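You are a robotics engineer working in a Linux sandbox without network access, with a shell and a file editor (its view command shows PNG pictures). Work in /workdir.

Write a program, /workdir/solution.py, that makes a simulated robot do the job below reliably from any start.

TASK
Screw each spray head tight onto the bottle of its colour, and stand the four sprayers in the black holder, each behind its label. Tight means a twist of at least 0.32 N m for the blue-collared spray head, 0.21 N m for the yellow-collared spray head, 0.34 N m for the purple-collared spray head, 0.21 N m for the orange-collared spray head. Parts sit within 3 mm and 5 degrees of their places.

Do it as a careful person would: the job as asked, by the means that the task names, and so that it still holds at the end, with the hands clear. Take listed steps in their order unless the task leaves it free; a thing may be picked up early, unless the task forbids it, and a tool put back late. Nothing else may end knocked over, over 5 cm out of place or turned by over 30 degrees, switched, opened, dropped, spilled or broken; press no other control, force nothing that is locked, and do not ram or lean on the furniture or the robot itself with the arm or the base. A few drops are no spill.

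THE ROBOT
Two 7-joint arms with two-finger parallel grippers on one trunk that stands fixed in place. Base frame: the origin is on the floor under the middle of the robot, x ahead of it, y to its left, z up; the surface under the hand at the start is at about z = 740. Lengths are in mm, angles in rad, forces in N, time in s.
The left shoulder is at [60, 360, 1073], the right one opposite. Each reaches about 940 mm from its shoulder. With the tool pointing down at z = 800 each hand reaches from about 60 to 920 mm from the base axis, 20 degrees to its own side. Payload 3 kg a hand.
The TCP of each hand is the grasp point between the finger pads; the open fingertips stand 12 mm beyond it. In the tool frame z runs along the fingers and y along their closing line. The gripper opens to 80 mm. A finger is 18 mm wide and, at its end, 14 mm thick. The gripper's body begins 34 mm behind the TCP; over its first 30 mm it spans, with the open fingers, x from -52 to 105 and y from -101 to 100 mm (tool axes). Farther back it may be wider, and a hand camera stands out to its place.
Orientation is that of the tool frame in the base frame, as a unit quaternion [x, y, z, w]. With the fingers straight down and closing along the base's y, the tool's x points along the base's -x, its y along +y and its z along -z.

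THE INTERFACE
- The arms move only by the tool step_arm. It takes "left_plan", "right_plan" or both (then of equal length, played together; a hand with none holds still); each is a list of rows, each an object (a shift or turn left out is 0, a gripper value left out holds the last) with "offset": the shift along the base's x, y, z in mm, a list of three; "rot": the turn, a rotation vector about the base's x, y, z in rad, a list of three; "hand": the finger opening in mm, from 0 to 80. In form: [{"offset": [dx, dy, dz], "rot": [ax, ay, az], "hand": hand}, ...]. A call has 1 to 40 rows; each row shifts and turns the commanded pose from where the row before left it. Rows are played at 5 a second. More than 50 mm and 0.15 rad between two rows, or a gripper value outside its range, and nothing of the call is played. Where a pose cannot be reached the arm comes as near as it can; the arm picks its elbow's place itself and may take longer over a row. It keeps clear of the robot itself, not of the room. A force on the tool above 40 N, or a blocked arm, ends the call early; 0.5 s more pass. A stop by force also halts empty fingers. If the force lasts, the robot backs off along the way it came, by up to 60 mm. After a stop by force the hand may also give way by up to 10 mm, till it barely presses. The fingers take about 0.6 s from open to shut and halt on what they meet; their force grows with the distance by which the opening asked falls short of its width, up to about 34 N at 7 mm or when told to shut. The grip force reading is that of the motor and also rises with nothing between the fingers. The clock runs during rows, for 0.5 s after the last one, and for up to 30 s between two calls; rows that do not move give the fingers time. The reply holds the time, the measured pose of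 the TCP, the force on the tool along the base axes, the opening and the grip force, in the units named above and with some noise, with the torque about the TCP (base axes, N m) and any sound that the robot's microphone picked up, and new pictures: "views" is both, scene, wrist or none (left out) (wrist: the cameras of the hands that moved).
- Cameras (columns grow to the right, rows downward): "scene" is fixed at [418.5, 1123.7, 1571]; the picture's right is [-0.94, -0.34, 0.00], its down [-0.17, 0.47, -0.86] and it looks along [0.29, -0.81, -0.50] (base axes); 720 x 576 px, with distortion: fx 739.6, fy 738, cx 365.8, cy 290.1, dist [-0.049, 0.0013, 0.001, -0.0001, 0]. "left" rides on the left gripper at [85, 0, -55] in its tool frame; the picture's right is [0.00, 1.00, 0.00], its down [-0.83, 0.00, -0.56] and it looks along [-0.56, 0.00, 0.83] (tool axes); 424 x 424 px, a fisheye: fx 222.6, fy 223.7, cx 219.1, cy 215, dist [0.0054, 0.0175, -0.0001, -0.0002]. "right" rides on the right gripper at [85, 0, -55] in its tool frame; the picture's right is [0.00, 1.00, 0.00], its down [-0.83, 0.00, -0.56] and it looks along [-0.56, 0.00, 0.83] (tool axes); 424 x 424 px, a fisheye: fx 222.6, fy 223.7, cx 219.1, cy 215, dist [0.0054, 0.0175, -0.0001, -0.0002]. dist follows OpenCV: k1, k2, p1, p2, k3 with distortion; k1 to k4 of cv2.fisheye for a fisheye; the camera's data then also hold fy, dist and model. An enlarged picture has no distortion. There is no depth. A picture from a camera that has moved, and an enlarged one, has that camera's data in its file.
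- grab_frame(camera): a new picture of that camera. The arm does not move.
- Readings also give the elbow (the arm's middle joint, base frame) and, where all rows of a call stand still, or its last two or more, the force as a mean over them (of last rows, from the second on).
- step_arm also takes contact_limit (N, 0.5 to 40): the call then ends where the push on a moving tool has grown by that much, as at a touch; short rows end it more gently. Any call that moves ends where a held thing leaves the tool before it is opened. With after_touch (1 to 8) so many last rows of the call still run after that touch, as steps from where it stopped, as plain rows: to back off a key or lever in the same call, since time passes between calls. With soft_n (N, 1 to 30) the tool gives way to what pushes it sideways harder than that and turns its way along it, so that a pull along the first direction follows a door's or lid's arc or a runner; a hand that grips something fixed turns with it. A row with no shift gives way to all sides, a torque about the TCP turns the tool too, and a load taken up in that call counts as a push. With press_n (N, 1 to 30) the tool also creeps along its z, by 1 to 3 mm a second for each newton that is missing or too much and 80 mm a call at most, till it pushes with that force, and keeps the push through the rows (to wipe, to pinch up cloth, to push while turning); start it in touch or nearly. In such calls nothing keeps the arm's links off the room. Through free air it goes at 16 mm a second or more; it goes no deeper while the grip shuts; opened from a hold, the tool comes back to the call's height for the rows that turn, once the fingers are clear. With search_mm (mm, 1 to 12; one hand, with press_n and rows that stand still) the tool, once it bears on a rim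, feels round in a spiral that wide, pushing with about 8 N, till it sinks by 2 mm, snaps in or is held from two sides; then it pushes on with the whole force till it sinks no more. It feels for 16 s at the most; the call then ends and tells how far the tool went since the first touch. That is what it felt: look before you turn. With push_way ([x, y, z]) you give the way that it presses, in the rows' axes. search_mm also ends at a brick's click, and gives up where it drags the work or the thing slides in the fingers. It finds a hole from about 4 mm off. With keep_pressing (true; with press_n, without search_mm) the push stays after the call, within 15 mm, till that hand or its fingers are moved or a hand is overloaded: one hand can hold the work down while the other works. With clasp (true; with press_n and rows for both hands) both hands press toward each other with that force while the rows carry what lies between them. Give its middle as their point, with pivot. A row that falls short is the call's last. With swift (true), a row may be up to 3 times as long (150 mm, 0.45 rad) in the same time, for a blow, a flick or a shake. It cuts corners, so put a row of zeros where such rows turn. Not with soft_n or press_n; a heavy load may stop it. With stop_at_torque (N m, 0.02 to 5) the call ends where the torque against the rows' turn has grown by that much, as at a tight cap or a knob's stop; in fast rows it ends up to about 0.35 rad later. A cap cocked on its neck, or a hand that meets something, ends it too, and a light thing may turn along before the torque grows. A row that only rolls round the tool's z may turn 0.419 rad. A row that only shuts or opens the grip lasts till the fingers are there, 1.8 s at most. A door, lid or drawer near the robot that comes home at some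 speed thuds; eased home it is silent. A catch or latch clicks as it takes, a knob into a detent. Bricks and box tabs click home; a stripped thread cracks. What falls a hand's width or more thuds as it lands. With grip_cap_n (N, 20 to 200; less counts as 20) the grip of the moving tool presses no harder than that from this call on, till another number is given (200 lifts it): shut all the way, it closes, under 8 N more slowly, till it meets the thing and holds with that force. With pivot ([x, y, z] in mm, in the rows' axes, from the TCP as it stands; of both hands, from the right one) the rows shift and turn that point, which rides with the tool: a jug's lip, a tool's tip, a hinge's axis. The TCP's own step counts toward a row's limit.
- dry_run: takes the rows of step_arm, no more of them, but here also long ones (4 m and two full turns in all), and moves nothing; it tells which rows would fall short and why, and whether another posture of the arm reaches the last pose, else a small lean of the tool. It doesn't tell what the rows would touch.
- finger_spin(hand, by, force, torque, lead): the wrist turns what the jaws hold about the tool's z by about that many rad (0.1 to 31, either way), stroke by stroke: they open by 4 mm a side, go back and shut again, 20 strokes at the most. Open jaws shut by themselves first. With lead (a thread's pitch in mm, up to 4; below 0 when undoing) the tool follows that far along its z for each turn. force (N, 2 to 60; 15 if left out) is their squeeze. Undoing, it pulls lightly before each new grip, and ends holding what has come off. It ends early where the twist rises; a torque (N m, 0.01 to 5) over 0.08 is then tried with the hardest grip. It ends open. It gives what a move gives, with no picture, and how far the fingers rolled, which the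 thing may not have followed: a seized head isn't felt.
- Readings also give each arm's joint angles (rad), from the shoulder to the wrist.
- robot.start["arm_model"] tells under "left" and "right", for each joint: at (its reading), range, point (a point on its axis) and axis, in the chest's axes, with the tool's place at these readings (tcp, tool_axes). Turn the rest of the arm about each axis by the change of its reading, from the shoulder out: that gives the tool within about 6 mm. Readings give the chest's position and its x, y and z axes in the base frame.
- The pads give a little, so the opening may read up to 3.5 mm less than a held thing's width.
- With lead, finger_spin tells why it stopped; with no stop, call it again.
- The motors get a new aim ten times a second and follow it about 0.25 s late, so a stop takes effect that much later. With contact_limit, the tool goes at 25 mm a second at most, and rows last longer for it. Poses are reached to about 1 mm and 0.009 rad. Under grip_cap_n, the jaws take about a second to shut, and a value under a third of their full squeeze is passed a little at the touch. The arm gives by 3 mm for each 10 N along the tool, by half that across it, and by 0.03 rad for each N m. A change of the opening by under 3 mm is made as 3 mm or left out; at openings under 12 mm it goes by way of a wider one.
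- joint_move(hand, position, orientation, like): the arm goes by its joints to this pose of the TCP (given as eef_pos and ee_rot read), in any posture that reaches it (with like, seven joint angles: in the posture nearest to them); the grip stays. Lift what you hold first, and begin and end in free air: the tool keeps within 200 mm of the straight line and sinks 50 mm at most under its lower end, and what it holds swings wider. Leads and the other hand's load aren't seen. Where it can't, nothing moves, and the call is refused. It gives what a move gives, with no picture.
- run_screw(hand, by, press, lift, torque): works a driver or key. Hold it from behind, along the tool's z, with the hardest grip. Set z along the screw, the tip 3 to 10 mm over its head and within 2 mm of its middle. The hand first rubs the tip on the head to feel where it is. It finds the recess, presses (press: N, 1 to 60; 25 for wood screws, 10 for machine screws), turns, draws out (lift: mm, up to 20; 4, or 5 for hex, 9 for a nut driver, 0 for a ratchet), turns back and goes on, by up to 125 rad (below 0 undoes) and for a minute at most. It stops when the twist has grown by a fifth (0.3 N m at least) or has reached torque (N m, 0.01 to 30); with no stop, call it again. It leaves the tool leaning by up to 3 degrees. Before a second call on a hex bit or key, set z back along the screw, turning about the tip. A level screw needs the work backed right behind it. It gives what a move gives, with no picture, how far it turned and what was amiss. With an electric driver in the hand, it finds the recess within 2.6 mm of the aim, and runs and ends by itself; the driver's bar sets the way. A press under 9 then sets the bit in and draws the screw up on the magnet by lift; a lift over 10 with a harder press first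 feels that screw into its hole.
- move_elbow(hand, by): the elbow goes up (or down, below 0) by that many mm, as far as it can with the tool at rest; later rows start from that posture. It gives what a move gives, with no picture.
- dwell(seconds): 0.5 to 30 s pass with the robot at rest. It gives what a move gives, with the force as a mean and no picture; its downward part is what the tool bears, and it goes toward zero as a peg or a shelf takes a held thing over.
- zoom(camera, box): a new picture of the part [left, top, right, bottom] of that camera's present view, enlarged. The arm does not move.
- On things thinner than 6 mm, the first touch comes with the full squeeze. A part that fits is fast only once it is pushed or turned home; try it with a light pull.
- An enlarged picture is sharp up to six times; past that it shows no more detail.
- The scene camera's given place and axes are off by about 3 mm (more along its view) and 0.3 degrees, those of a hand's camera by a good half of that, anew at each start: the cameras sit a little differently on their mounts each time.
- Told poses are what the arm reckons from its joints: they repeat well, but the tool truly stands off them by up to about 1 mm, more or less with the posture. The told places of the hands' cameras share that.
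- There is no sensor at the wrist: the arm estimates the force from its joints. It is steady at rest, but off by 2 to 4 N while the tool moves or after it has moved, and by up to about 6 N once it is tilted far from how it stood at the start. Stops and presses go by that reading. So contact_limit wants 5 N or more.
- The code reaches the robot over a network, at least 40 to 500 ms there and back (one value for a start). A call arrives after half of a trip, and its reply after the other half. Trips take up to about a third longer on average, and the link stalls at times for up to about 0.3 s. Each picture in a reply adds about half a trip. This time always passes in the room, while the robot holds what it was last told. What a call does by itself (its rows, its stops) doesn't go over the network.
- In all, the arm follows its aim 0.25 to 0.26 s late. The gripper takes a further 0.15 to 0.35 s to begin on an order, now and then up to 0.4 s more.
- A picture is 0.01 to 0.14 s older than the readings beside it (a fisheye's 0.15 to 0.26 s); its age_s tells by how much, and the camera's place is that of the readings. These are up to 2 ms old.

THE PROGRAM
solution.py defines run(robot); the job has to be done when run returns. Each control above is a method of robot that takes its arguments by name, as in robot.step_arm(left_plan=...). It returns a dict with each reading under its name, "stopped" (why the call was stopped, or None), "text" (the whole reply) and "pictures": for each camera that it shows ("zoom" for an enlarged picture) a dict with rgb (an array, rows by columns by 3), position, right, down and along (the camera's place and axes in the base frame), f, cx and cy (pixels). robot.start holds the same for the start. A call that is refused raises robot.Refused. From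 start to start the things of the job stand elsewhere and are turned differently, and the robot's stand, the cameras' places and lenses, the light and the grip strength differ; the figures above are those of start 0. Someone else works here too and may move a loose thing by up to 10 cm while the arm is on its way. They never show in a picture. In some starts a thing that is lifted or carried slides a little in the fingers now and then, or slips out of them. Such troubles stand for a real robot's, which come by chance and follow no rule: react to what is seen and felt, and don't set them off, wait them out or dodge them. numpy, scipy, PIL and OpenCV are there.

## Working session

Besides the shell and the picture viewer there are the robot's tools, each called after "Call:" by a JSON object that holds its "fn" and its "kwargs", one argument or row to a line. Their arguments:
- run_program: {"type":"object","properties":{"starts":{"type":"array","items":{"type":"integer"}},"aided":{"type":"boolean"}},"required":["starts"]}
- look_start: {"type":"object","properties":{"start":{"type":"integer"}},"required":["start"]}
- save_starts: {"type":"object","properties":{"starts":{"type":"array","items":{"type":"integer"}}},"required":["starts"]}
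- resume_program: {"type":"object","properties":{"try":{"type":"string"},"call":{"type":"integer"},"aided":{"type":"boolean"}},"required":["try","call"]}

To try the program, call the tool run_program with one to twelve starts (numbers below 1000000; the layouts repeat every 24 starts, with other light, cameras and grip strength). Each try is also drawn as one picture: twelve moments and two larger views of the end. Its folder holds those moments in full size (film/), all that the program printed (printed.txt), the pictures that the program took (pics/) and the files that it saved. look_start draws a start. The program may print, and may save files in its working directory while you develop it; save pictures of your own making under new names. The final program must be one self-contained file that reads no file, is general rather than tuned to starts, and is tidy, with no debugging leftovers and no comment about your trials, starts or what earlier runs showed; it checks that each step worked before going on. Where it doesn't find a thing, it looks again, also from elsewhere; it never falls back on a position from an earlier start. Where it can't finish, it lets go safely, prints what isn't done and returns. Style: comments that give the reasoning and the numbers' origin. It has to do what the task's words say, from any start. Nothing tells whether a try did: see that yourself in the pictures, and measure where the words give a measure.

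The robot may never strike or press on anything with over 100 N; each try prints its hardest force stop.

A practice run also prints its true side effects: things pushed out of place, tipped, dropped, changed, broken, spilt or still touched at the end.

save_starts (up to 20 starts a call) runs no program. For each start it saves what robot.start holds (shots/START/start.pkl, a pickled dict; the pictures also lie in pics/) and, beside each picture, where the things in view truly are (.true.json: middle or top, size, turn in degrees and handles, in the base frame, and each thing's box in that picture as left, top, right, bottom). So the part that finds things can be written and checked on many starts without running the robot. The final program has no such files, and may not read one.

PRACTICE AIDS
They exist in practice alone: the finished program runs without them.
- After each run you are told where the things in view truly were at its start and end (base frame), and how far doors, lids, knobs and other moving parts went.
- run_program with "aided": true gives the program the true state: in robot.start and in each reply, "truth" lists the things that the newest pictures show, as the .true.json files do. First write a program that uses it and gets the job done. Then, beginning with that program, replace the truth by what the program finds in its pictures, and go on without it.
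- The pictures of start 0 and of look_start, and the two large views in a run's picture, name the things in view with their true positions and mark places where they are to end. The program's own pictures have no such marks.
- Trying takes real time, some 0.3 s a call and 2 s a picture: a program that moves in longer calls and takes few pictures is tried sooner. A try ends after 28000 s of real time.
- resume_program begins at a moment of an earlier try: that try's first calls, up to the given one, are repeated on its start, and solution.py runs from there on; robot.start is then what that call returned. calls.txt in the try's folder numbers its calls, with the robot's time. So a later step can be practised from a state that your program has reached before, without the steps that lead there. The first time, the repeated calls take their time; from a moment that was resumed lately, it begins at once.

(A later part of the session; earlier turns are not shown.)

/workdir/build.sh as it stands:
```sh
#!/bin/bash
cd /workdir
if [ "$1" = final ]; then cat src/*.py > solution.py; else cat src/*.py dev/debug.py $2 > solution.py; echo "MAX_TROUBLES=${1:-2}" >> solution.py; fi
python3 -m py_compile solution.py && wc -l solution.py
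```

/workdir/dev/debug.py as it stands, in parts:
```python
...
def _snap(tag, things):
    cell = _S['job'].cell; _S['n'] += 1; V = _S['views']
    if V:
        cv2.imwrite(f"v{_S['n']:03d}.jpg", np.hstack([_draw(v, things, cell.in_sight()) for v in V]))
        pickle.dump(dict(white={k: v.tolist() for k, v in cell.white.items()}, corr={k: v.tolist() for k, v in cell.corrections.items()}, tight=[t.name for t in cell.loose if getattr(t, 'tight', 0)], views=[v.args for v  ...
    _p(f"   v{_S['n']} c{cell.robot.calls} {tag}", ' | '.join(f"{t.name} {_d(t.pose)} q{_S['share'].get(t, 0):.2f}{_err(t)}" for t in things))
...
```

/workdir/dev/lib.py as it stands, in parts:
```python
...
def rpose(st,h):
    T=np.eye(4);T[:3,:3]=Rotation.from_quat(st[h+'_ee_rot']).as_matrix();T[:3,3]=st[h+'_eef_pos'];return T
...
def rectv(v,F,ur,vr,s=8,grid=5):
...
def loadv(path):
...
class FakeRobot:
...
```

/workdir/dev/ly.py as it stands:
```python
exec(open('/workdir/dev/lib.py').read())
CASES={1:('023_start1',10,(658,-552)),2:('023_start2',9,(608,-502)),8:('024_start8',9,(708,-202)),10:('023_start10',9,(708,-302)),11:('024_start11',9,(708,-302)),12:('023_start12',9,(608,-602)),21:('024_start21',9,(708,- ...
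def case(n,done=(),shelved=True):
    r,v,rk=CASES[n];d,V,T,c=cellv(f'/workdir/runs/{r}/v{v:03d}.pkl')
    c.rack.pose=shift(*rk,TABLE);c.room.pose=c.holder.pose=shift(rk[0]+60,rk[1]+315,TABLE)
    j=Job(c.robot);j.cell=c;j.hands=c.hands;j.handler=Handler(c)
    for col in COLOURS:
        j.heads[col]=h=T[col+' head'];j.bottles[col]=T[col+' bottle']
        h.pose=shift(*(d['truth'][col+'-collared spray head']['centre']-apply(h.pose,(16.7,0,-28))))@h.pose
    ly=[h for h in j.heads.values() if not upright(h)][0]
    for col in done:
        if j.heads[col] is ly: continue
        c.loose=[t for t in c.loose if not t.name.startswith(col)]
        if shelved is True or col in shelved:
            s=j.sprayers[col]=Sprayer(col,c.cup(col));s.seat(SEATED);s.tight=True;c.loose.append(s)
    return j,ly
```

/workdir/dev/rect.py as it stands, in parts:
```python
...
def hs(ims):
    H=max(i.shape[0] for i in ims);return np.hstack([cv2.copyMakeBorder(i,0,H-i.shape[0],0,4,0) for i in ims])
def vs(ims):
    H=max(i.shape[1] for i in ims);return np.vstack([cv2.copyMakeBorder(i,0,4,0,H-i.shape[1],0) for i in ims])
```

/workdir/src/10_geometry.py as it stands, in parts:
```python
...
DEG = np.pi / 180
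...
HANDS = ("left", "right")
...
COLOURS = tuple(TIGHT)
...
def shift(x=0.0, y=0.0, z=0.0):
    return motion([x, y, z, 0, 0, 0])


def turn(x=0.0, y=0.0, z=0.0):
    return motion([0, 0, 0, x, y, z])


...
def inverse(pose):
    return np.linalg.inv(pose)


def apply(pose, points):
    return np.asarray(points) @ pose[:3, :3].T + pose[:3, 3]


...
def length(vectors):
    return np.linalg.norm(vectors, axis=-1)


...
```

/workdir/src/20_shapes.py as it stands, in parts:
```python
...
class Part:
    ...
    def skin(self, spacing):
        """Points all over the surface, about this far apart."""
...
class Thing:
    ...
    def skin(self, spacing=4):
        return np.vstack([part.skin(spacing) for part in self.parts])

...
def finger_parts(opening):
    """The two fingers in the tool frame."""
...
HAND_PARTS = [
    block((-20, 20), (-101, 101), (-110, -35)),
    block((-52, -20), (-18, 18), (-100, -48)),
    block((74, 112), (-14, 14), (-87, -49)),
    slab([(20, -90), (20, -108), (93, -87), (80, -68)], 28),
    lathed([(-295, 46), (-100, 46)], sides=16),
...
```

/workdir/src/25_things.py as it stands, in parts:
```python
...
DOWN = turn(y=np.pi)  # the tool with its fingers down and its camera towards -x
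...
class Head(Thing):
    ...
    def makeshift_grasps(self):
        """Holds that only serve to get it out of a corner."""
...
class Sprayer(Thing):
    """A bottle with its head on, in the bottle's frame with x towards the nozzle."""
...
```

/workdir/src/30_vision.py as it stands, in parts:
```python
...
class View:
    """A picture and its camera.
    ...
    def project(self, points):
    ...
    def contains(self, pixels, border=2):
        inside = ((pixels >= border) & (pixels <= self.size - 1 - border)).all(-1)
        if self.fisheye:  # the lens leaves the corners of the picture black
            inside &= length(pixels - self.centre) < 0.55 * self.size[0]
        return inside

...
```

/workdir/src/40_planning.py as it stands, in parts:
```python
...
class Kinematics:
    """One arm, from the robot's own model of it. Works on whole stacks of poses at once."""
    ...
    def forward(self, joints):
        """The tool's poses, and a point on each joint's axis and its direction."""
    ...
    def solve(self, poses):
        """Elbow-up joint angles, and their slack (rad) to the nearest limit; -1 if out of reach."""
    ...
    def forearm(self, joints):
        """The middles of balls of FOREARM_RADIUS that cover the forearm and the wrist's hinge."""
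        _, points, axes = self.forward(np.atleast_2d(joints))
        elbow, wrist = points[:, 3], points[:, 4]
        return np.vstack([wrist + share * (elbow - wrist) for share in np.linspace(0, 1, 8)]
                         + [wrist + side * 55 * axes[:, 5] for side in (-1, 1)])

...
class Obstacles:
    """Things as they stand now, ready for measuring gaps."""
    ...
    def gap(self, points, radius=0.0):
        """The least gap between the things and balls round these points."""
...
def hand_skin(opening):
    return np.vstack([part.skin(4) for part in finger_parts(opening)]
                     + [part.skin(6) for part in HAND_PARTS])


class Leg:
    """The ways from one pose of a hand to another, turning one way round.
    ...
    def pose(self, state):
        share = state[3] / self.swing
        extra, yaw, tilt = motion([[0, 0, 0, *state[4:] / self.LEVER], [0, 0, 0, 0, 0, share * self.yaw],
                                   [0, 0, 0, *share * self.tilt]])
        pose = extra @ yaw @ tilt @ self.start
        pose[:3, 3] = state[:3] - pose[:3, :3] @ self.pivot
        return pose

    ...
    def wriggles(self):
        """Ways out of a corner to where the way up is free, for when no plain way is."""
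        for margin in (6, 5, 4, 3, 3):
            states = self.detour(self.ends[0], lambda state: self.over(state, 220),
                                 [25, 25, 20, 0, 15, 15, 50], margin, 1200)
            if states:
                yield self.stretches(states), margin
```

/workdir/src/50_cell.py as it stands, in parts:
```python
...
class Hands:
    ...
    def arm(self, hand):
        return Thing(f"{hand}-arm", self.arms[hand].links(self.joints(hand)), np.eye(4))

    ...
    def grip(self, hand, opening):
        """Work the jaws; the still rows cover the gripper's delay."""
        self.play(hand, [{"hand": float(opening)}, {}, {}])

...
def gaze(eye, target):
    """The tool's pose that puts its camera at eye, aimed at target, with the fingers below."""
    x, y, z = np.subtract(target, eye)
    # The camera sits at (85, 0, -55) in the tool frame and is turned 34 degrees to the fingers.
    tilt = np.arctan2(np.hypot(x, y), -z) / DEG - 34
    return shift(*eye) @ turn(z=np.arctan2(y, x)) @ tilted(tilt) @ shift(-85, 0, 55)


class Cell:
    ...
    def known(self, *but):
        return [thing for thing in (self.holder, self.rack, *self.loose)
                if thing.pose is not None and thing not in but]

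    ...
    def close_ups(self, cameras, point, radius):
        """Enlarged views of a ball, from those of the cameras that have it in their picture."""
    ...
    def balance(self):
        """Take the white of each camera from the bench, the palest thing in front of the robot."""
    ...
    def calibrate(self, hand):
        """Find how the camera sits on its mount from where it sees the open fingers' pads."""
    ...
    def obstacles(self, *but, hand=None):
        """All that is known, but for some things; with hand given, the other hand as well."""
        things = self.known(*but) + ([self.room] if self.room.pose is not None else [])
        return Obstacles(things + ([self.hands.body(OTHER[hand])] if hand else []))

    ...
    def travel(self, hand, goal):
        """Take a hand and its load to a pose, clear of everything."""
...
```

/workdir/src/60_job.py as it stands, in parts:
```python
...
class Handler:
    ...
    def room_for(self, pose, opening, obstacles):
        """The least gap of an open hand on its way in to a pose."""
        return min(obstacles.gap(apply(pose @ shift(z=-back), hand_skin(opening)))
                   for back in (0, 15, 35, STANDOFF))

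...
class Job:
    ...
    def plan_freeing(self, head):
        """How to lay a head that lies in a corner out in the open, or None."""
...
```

```bash
cd /workdir && cat > /tmp/b.py <<'E'
exec(open('/workdir/dev/ly.py').read())
for n,a in ((8,(COLOURS,('yellow','blue','purple'))),(12,(('yellow','blue','purple'),))):
    j,h=case(n,*a);j.cell.loose.append(Sprayer('orange',j.cell.holder.pose@shift(-175,60)@turn(z=-2.5)))
    ob=j.cell.obstacles(h);it=Obstacles([h]);arm=j.hands.arms['right'];R=[]
    for g in h.makeshift_grasps():
        T=h.pose@g.pose
        if T[2,2]<.2 and (r:=j.handler.room_for(T,g.opening,ob))>3:
            q,s=arm.solve([T,T@shift(z=-60)])
            lim=min((Obstacles([t]).gap(apply(T@shift(z=-b),p.skin(4))),t.name,i,b) for t in j.cell.known(h)+[j.cell.room] for i,p in enumerate(finger_parts(g.opening)+HAND_PARTS) for b in(0,15,35,60))
            print(n,g.width,T[:3,2],lim[1:],round(r,1),'self',round(j.handler.room_for(T,g.opening,it),1),'slack',s,'fore',round(ob.gap(arm.forearm(q),55)))
    hand,g,goal=j.plan_freeing(h);a,b=h.pose@g.pose,shift(z=12)@goal@g.pose
    cl=[hand_skin(round(g.width)),apply(inverse(g.pose),h.skin())]
    for lw in(0,1):
        leg=Leg(a,b,lw,cl,ob);print('yaw',leg.yaw,leg.end_gaps.ravel(),arm.solve([a,b])[0][:,6])
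        for w,m in itertools.islice(leg.wriggles(),2):
            q,s=arm.solve(sum(w,[]));print(len(w),m,s.round(1),[round(ob.gap(arm.forearm(x),55)) for x in q])
E
python3 /tmp/b.py
```

```text
8 5.5 [ 0.49 -0.32 -0.81] ('rack', 4, 0) 3.5 self 3.5 slack [0.33 0.6 ] fore 10
8 5.5 [ 0.54 -0.4  -0.74] ('holder', 5, 0) 3.2 self 2.6 slack [0.3  0.58] fore 12
8 5.5 [ 0.56 -0.35 -0.75] ('holder', 5, 0) 3.7 self 2.6 slack [0.39 0.66] fore 7
8 5.5 [ 0.59 -0.3  -0.75] ('rack', 4, 35) 4.5 self 3.1 slack [0.45 0.69] fore -6
yaw -3.0143533655652797 [ 3.73  0.34 16.72 11.27] [-1.7  0.4]
4 6 [ 0.2 -1.  -1.   0.2  0.2  0.3  0.3  0.2  0.1 -1.  -1.  -1.  -1.  -1.  -1.  -1.  -1.  -1.   0.2  0.6  0.9  1.1  1.1  1.1  1.1  1.   1.   0.9] [5, 13, 26, 40, 40, 40, 40, 40, 40, 40, 40, 40, 40, -2, -49, -57, -32, 40, 40, 40, 40, 40, 40, 40, 40, 40, 40, 26]
5 5 [ 0.2 -1.   0.1  0.2  0.3  0.4  0.4  0.4  0.5  0.4  0.4  0.4  0.2 -1.  -1.  -1.  -1.  -1.  -1.  -1.  -1.  -1.   0.4  0.7  1.   1.   1.1  1.1  1.1  1.1  1.
  1.   0.9] [12, 3, 23, 25, 30, 33, 40, 40, 40, 40, 40, 40, 40, 40, 40, 40, 40, -30, -35, -37, -7, 40, 40, 40, 40, 40, 40, 40, 40, 40, 40, 40, 26]
yaw 3.2688319416143066 [ 3.73  0.34 16.72 11.27] [-1.7  0.4]
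4 6 [ 0.1 -1.  -1.  -1.  -1.  -1.  -1.  -1.   0.4  0.7  0.8  0.9  0.5 -0.1  0.1  0.4  0.6  0.8  1.   1.1  1.2  1.1  1.1  1.1  1.1  1.1  1.   1.   0.9] [13, 38, 37, 40, 40, 40, 40, 40, 40, 40, 40, 40, 40, 40, 40, 40, 40, 40, 40, 40, 40, 40, 40, 40, 40, 40, 40, 40, 26]
5 5 [ 0.1 -1.  -1.  -1.  -1.  -1.  -1.  -1.  -1.   0.3  0.6  0.8  0.5  0.1 -0.2  0.2  0.4  0.6  0.8  1.   1.1  1.1  1.1  1.1  1.1  1.1  1.1  1.   1.   0.9] [30, 31, 33, 40, -31, 16, 40, 40, 40, 40, 40, 40, 40, 40, 40, 40, 40, 40, 40, 40, 40, 40, 40, 40, 40, 40, 40, 40, 40, 26]
12 5.5 [-0.   -0.26 -0.97] ('rack', 8, 0) 5.3 self 3.4 slack [0.4 0.4] fore -11
12 5.5 [-0.02 -0.36 -0.93] ('room', 0, 0) 6.9 self 3.4 slack [0.29 0.29] fore -7
12 5.5 [-0.02 -0.36 -0.93] ('rack', 9, 0) 6.9 self 3.4 slack [0.69 0.81] fore -7
12 5.5 [-0.03 -0.45 -0.89] ('room', 4, 60) 5.6 self 3.3 slack [0.19 0.18] fore -2
12 5.5 [-0.03 -0.45 -0.89] ('room', 4, 60) 5.6 self 3.5 slack [0.67 0.79] fore -2
12 5.5 [-0.05 -0.54 -0.84] ('room', 4, 60) 3.3 self 3.5 slack [0.66 0.77] fore 8
yaw -0.967479916508108 [ 6.   -0.1  18.3  11.27] [-1.16 -0.22]
5 6 [0.7 0.8 0.9 0.9 1.  1.  1.  1.1 1.1 1.2 1.2 1.2 1.2 1.2 1.1 1.1 1.  1.  0.9 0.9 0.8 0.8 0.8 0.8 0.8 0.8] [15, 20, 24, 15, 9, 8, 40, 40, 40, 40, 40, 40, 40, 40, 40, 40, 40, 40, 40, 40, 40, 40, 40, 40, 40, 40]
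5 5 [0.7 0.8 0.8 0.8 0.9 0.9 1.  1.  0.9 0.9 1.  1.1 1.2 1.2 1.1 1.  0.9 0.9 0.8 0.8 0.8 0.8 0.8 0.8] [7, 8, 7, 1, 4, 40, 40, 40, 40, 40, 40, 40, 40, 40, 40, 40, 40, 40, 40, 40, 40, 40, 40, 40]
yaw 5.315705390671479 [ 6.   -0.1  18.3  11.27] [-1.16 -0.22]
4 6 [ 0.7  0.7  0.8  0.8  0.8  0.8  0.8  0.8  1.   1.1  1.2  1.1  0.9  0.8  0.1 -0.2  0.2  0.4  0.6  0.8  0.9  1.   1.   1.   1.   1.   1.   0.9  0.9  0.8  0.8
  0.8  0.8  0.8  0.8] [-5, -43, -17, 18, 40, 40, 40, 40, 40, 40, 40, 40, 40, 40, 40, 40, 40, 40, 40, 40, 40, 40, 40, 40, 40, 40, 40, 40, 40, 40, 40, 40, 40, 40, 40]
6 5 [ 0.7  0.8  0.8  0.8  0.8  0.7  0.6  0.6  0.6  0.6  0.6  0.6  0.5  0.7  0.9  1.1  1.2  1.2  1.   0.8  0.7 -0.1  0.   0.3  0.6  0.8  0.9  0.9  1.   1.   1.
  1.   1.   0.9  0.9  0.8  0.8  0.8  0.8  0.8  0.8  0.8] [3, 18, 28, 1, -6, -3, 0, 36, 40, 40, 40, 40, 40, 40, 40, 40, 40, 40, 40, 40, 40, 40, 40, 40, 40, 40, 40, 40, 40, 40, 40, 40, 40, 40, 40, 40, 40, 40, 40, 40, 40, 40]
```

```bash
cd /workdir && rm -f pics/m.jpg; python3 - <<'E'
exec(open('/workdir/dev/lib.py').read())
ims=[]
for n in (0,1,4,8,11,12):
    s=FakeRobot(n).start;v=View(s['pictures']['scene'],1,0,0,1);im=cv2.resize(s['pictures']['scene']['rgb'][:,:,::-1],None,fx=2,fy=2);U=[]
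    for h in HANDS:
        k=Kinematics(s,h);_,P,A=k.forward(np.array([s[h+'_joint angles']]));P,A=P[0],A[0]
        for p,col in ((P[4],(0,255,0)),(P[4]+70*A[5],(0,0,255))):
            u=v.project(p)[0]*2;cv2.circle(im,tuple(u.astype(int)),int(2*55*v.focal[0]/length(p-v.eye)),col,1);U.append((length(p-v.eye),*u))
    _,x,y=min(U);x=int(np.clip(x,220,1220));y=int(np.clip(y,220,930));ims.append(im[y-220:y+220,x-220:x+220])
cv2.imwrite('pics/m.jpg',vs([hs(ims[:3]),hs(ims[3:])]))
E
```

```text
(no output)
```

View /workdir/pics/m.jpg

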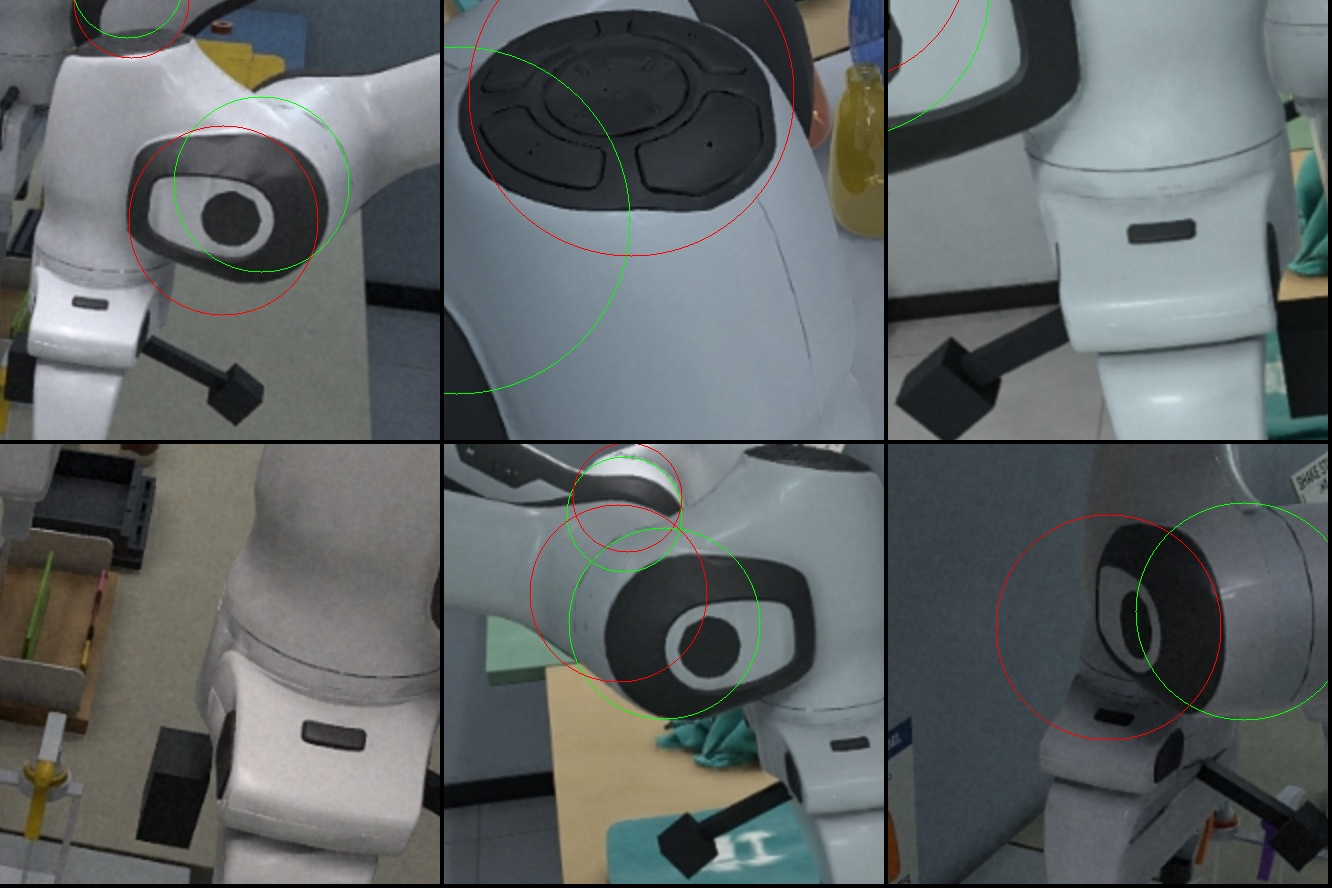

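```bash
cd /workdir && rm -f pics/m.jpg; python3 - <<'E'
exec(open('/workdir/dev/lib.py').read())
ims={h:[] for h in HANDS}
for n in range(24):
    s=FakeRobot(n).start;v=View(s['pictures']['scene'],1,0,0,1)
    for h in HANDS:
        T=rpose(s,h);c=apply(T,(0,0,-100));u=v.project(c)[0];d=length(c-v.eye);r=150*v.focal[0]/d
        if d<1000 and v.contains(u,r*.7):
            k=440/(2*r);M=np.array([[k,0,220-k*u[0]],[0,k,220-k*u[1]]]);im=cv2.warpAffine(s['pictures']['scene']['rgb'][:,:,::-1],M,(440,440),flags=cv2.INTER_CUBIC);im=np.clip(im*(220/np.percentile(im,97)),0,255).astype(np.uint8)
            for p in HAND_PARTS: cv2.polylines(im,[cv2.convexHull(((v.project(apply(T,p.corners))-u)*k+220).astype(np.int32))],True,(0,0,255),1)
            e=apply(inverse(T),v.eye);cv2.putText(im,f'{n} {h} az{np.arctan2(e[1],e[0])/DEG:.0f}',(5,20),0,.6,(0,255,0),2);ims[h].append((np.arctan2(e[1],e[0]),im))
L=[]
for h in HANDS:
    q=[i for _,i in sorted(ims[h],key=lambda x:x[0])];print(len(q));L.append(hs([q[i] for i in np.linspace(0,len(q)-1,3).astype(int)]))
cv2.imwrite('pics/m.jpg',vs(L))
E
```

```text
10
9
```

View /workdir/pics/m.jpg

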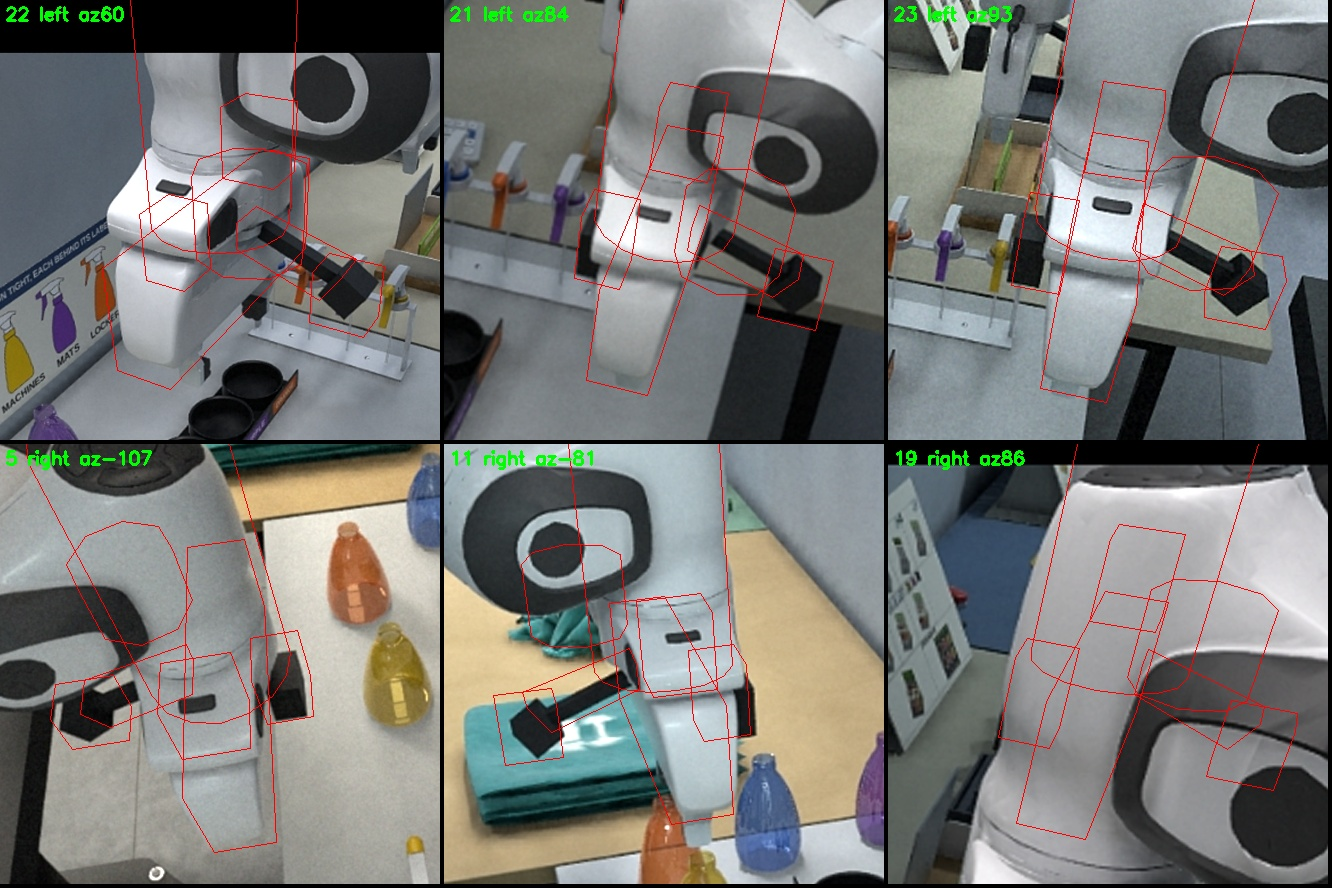

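```bash
cd /workdir && cat > /tmp/sv.py <<'E'

def _main(job):
    c, h = job.cell, job.hands
    c.balance(); c.calibrate('left')
    c.travel('left', gaze((480, 260, 1190), (480, -200, 1190)))
    h.grip('right', 16)
    for a in (-90, 0, 90, 180):
        c.travel('right', shift(480, -200, 1100) @ turn(z=a * DEG) @ DOWN)
        _S['views'] = c.close_ups(['left'], np.array((480, -200, 1220)), 170); _S['share'] = {}; _snap('h', [])
E
./build.sh 3 /tmp/sv.py
```

```text
1955 solution.py
```

Call:
{"fn": "run_program", "kwargs": {
  "starts": [0],
  "aided": true
}}

```text
start 0: the program ran to its end; ended at 28 s after 20 calls; force stops 0; side effects: none; picture: runs/025_start0/film.png
truly, at the start (base frame, mm): blue bottle middle [719.0, 344.0, 809.0], turned -91.0 degrees; yellow bottle middle [639.0, 199.0, 811.0], turned -109.0 degrees; purple bottle middle [864.0, 354.0, 809.0], turned -83.0 degrees; orange bottle middle [545.0, 344.0, 811.0], turned -61.0 degrees; blue-collared spray head middle [813.0, -235.0, 839.0], turned -90.0 degrees; yellow-collared spray head middle [603.0, -235.0, 839.0], turned -90.0 degrees; purple-collared spray head middle [673.0, -235.0, 839.0], turned -90.0 degrees; orange-collared spray head middle [743.0, -235.0, 839.0], turned -90.0 degrees; yellow trigger middle [603.0, -207.0, 885.0], turned to -0.0 degrees (shut 0.0, open 20.0); purple trigger middle [673.0, -207.0, 885.0], turned to -0.0 degrees (shut 0.0, open 20.0); orange trigger middle [743.0, -207.0, 885.0], turned to -0.0 degrees (shut 0.0, open 20.0); blue trigger middle [813.0, -207.0, 885.0], turned to -0.0 degrees (shut 0.0, open 20.0); lane divider middle [648.0, -525.0, 775.0], turned -90.0 degrees; price ticket middle [593.0, -585.0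, 767.0], turned -90.0 degrees
truly, at the end (base frame, mm): blue bottle middle [719.0, 344.0, 809.0], turned -91.0 degrees; yellow bottle middle [639.0, 199.0, 811.0], turned -109.0 degrees; purple bottle middle [864.0, 354.0, 809.0], turned -83.0 degrees; orange bottle middle [545.0, 344.0, 811.0], turned -61.0 degrees; blue-collared spray head middle [813.0, -235.0, 839.0], turned -90.0 degrees; yellow-collared spray head middle [603.0, -235.0, 839.0], turned -90.0 degrees; purple-collared spray head middle [673.0, -235.0, 839.0], turned -90.0 degrees; orange-collared spray head middle [743.0, -235.0, 839.0], turned -90.0 degrees; yellow trigger middle [603.0, -207.0, 885.0], turned to -0.0 degrees (shut 0.0, open 20.0); purple trigger middle [673.0, -207.0, 885.0], turned to -0.0 degrees (shut 0.0, open 20.0); orange trigger middle [743.0, -207.0, 885.0], turned to -0.0 degrees (shut 0.0, open 20.0); blue trigger middle [813.0, -207.0, 885.0], turned to -0.0 degrees (shut 0.0, open 20.0)
truly, parts that move: yellow trigger turns from 0 (shut) to 20 (open) degrees: -0 at the start, -0 to -0 on the way, -0 at the end; purple trigger turns from 0 (shut) to 20 (open) degrees: -0 at the start, -0 to -0 on the way, -0 at the end; orange trigger turns from 0 (shut) to 20 (open) degrees: -0 at the start, -0 to -0 on the way, -0 at the end; blue trigger turns from 0 (shut) to 20 (open) degrees: -0 at the start, -0 to -0 on the way, -0 at the end
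```

```bash
cd /workdir && rm -f pics/m.jpg; cat runs/025*/trace.txt | cut -c1-200; python3 - <<'E'
exec(open('/workdir/dev/lib.py').read())
ims=[]
for n,a in ((1,90),(2,0),(3,90),(4,0)):
    d,V,T=loadv(f'runs/025_start0/v{n:03d}.pkl')
    ims.append(rectv(V[0],T['right'].pose@turn(z=a*DEG)@turn(x=np.pi),(-130,130),(-20,270),s=2.6,grid=20))
cv2.imwrite('pics/m.jpg',vs([hs(ims[:2]),hs(ims[2:])]))
E
```

```text
   calib left True [0.55, 1.81, -1.59] 0.9
   v1 c11 h 
   v2 c14 h 
   v3 c17 h 
   v4 c20 h 
[28s c20] end real 20s cpu 1s
```

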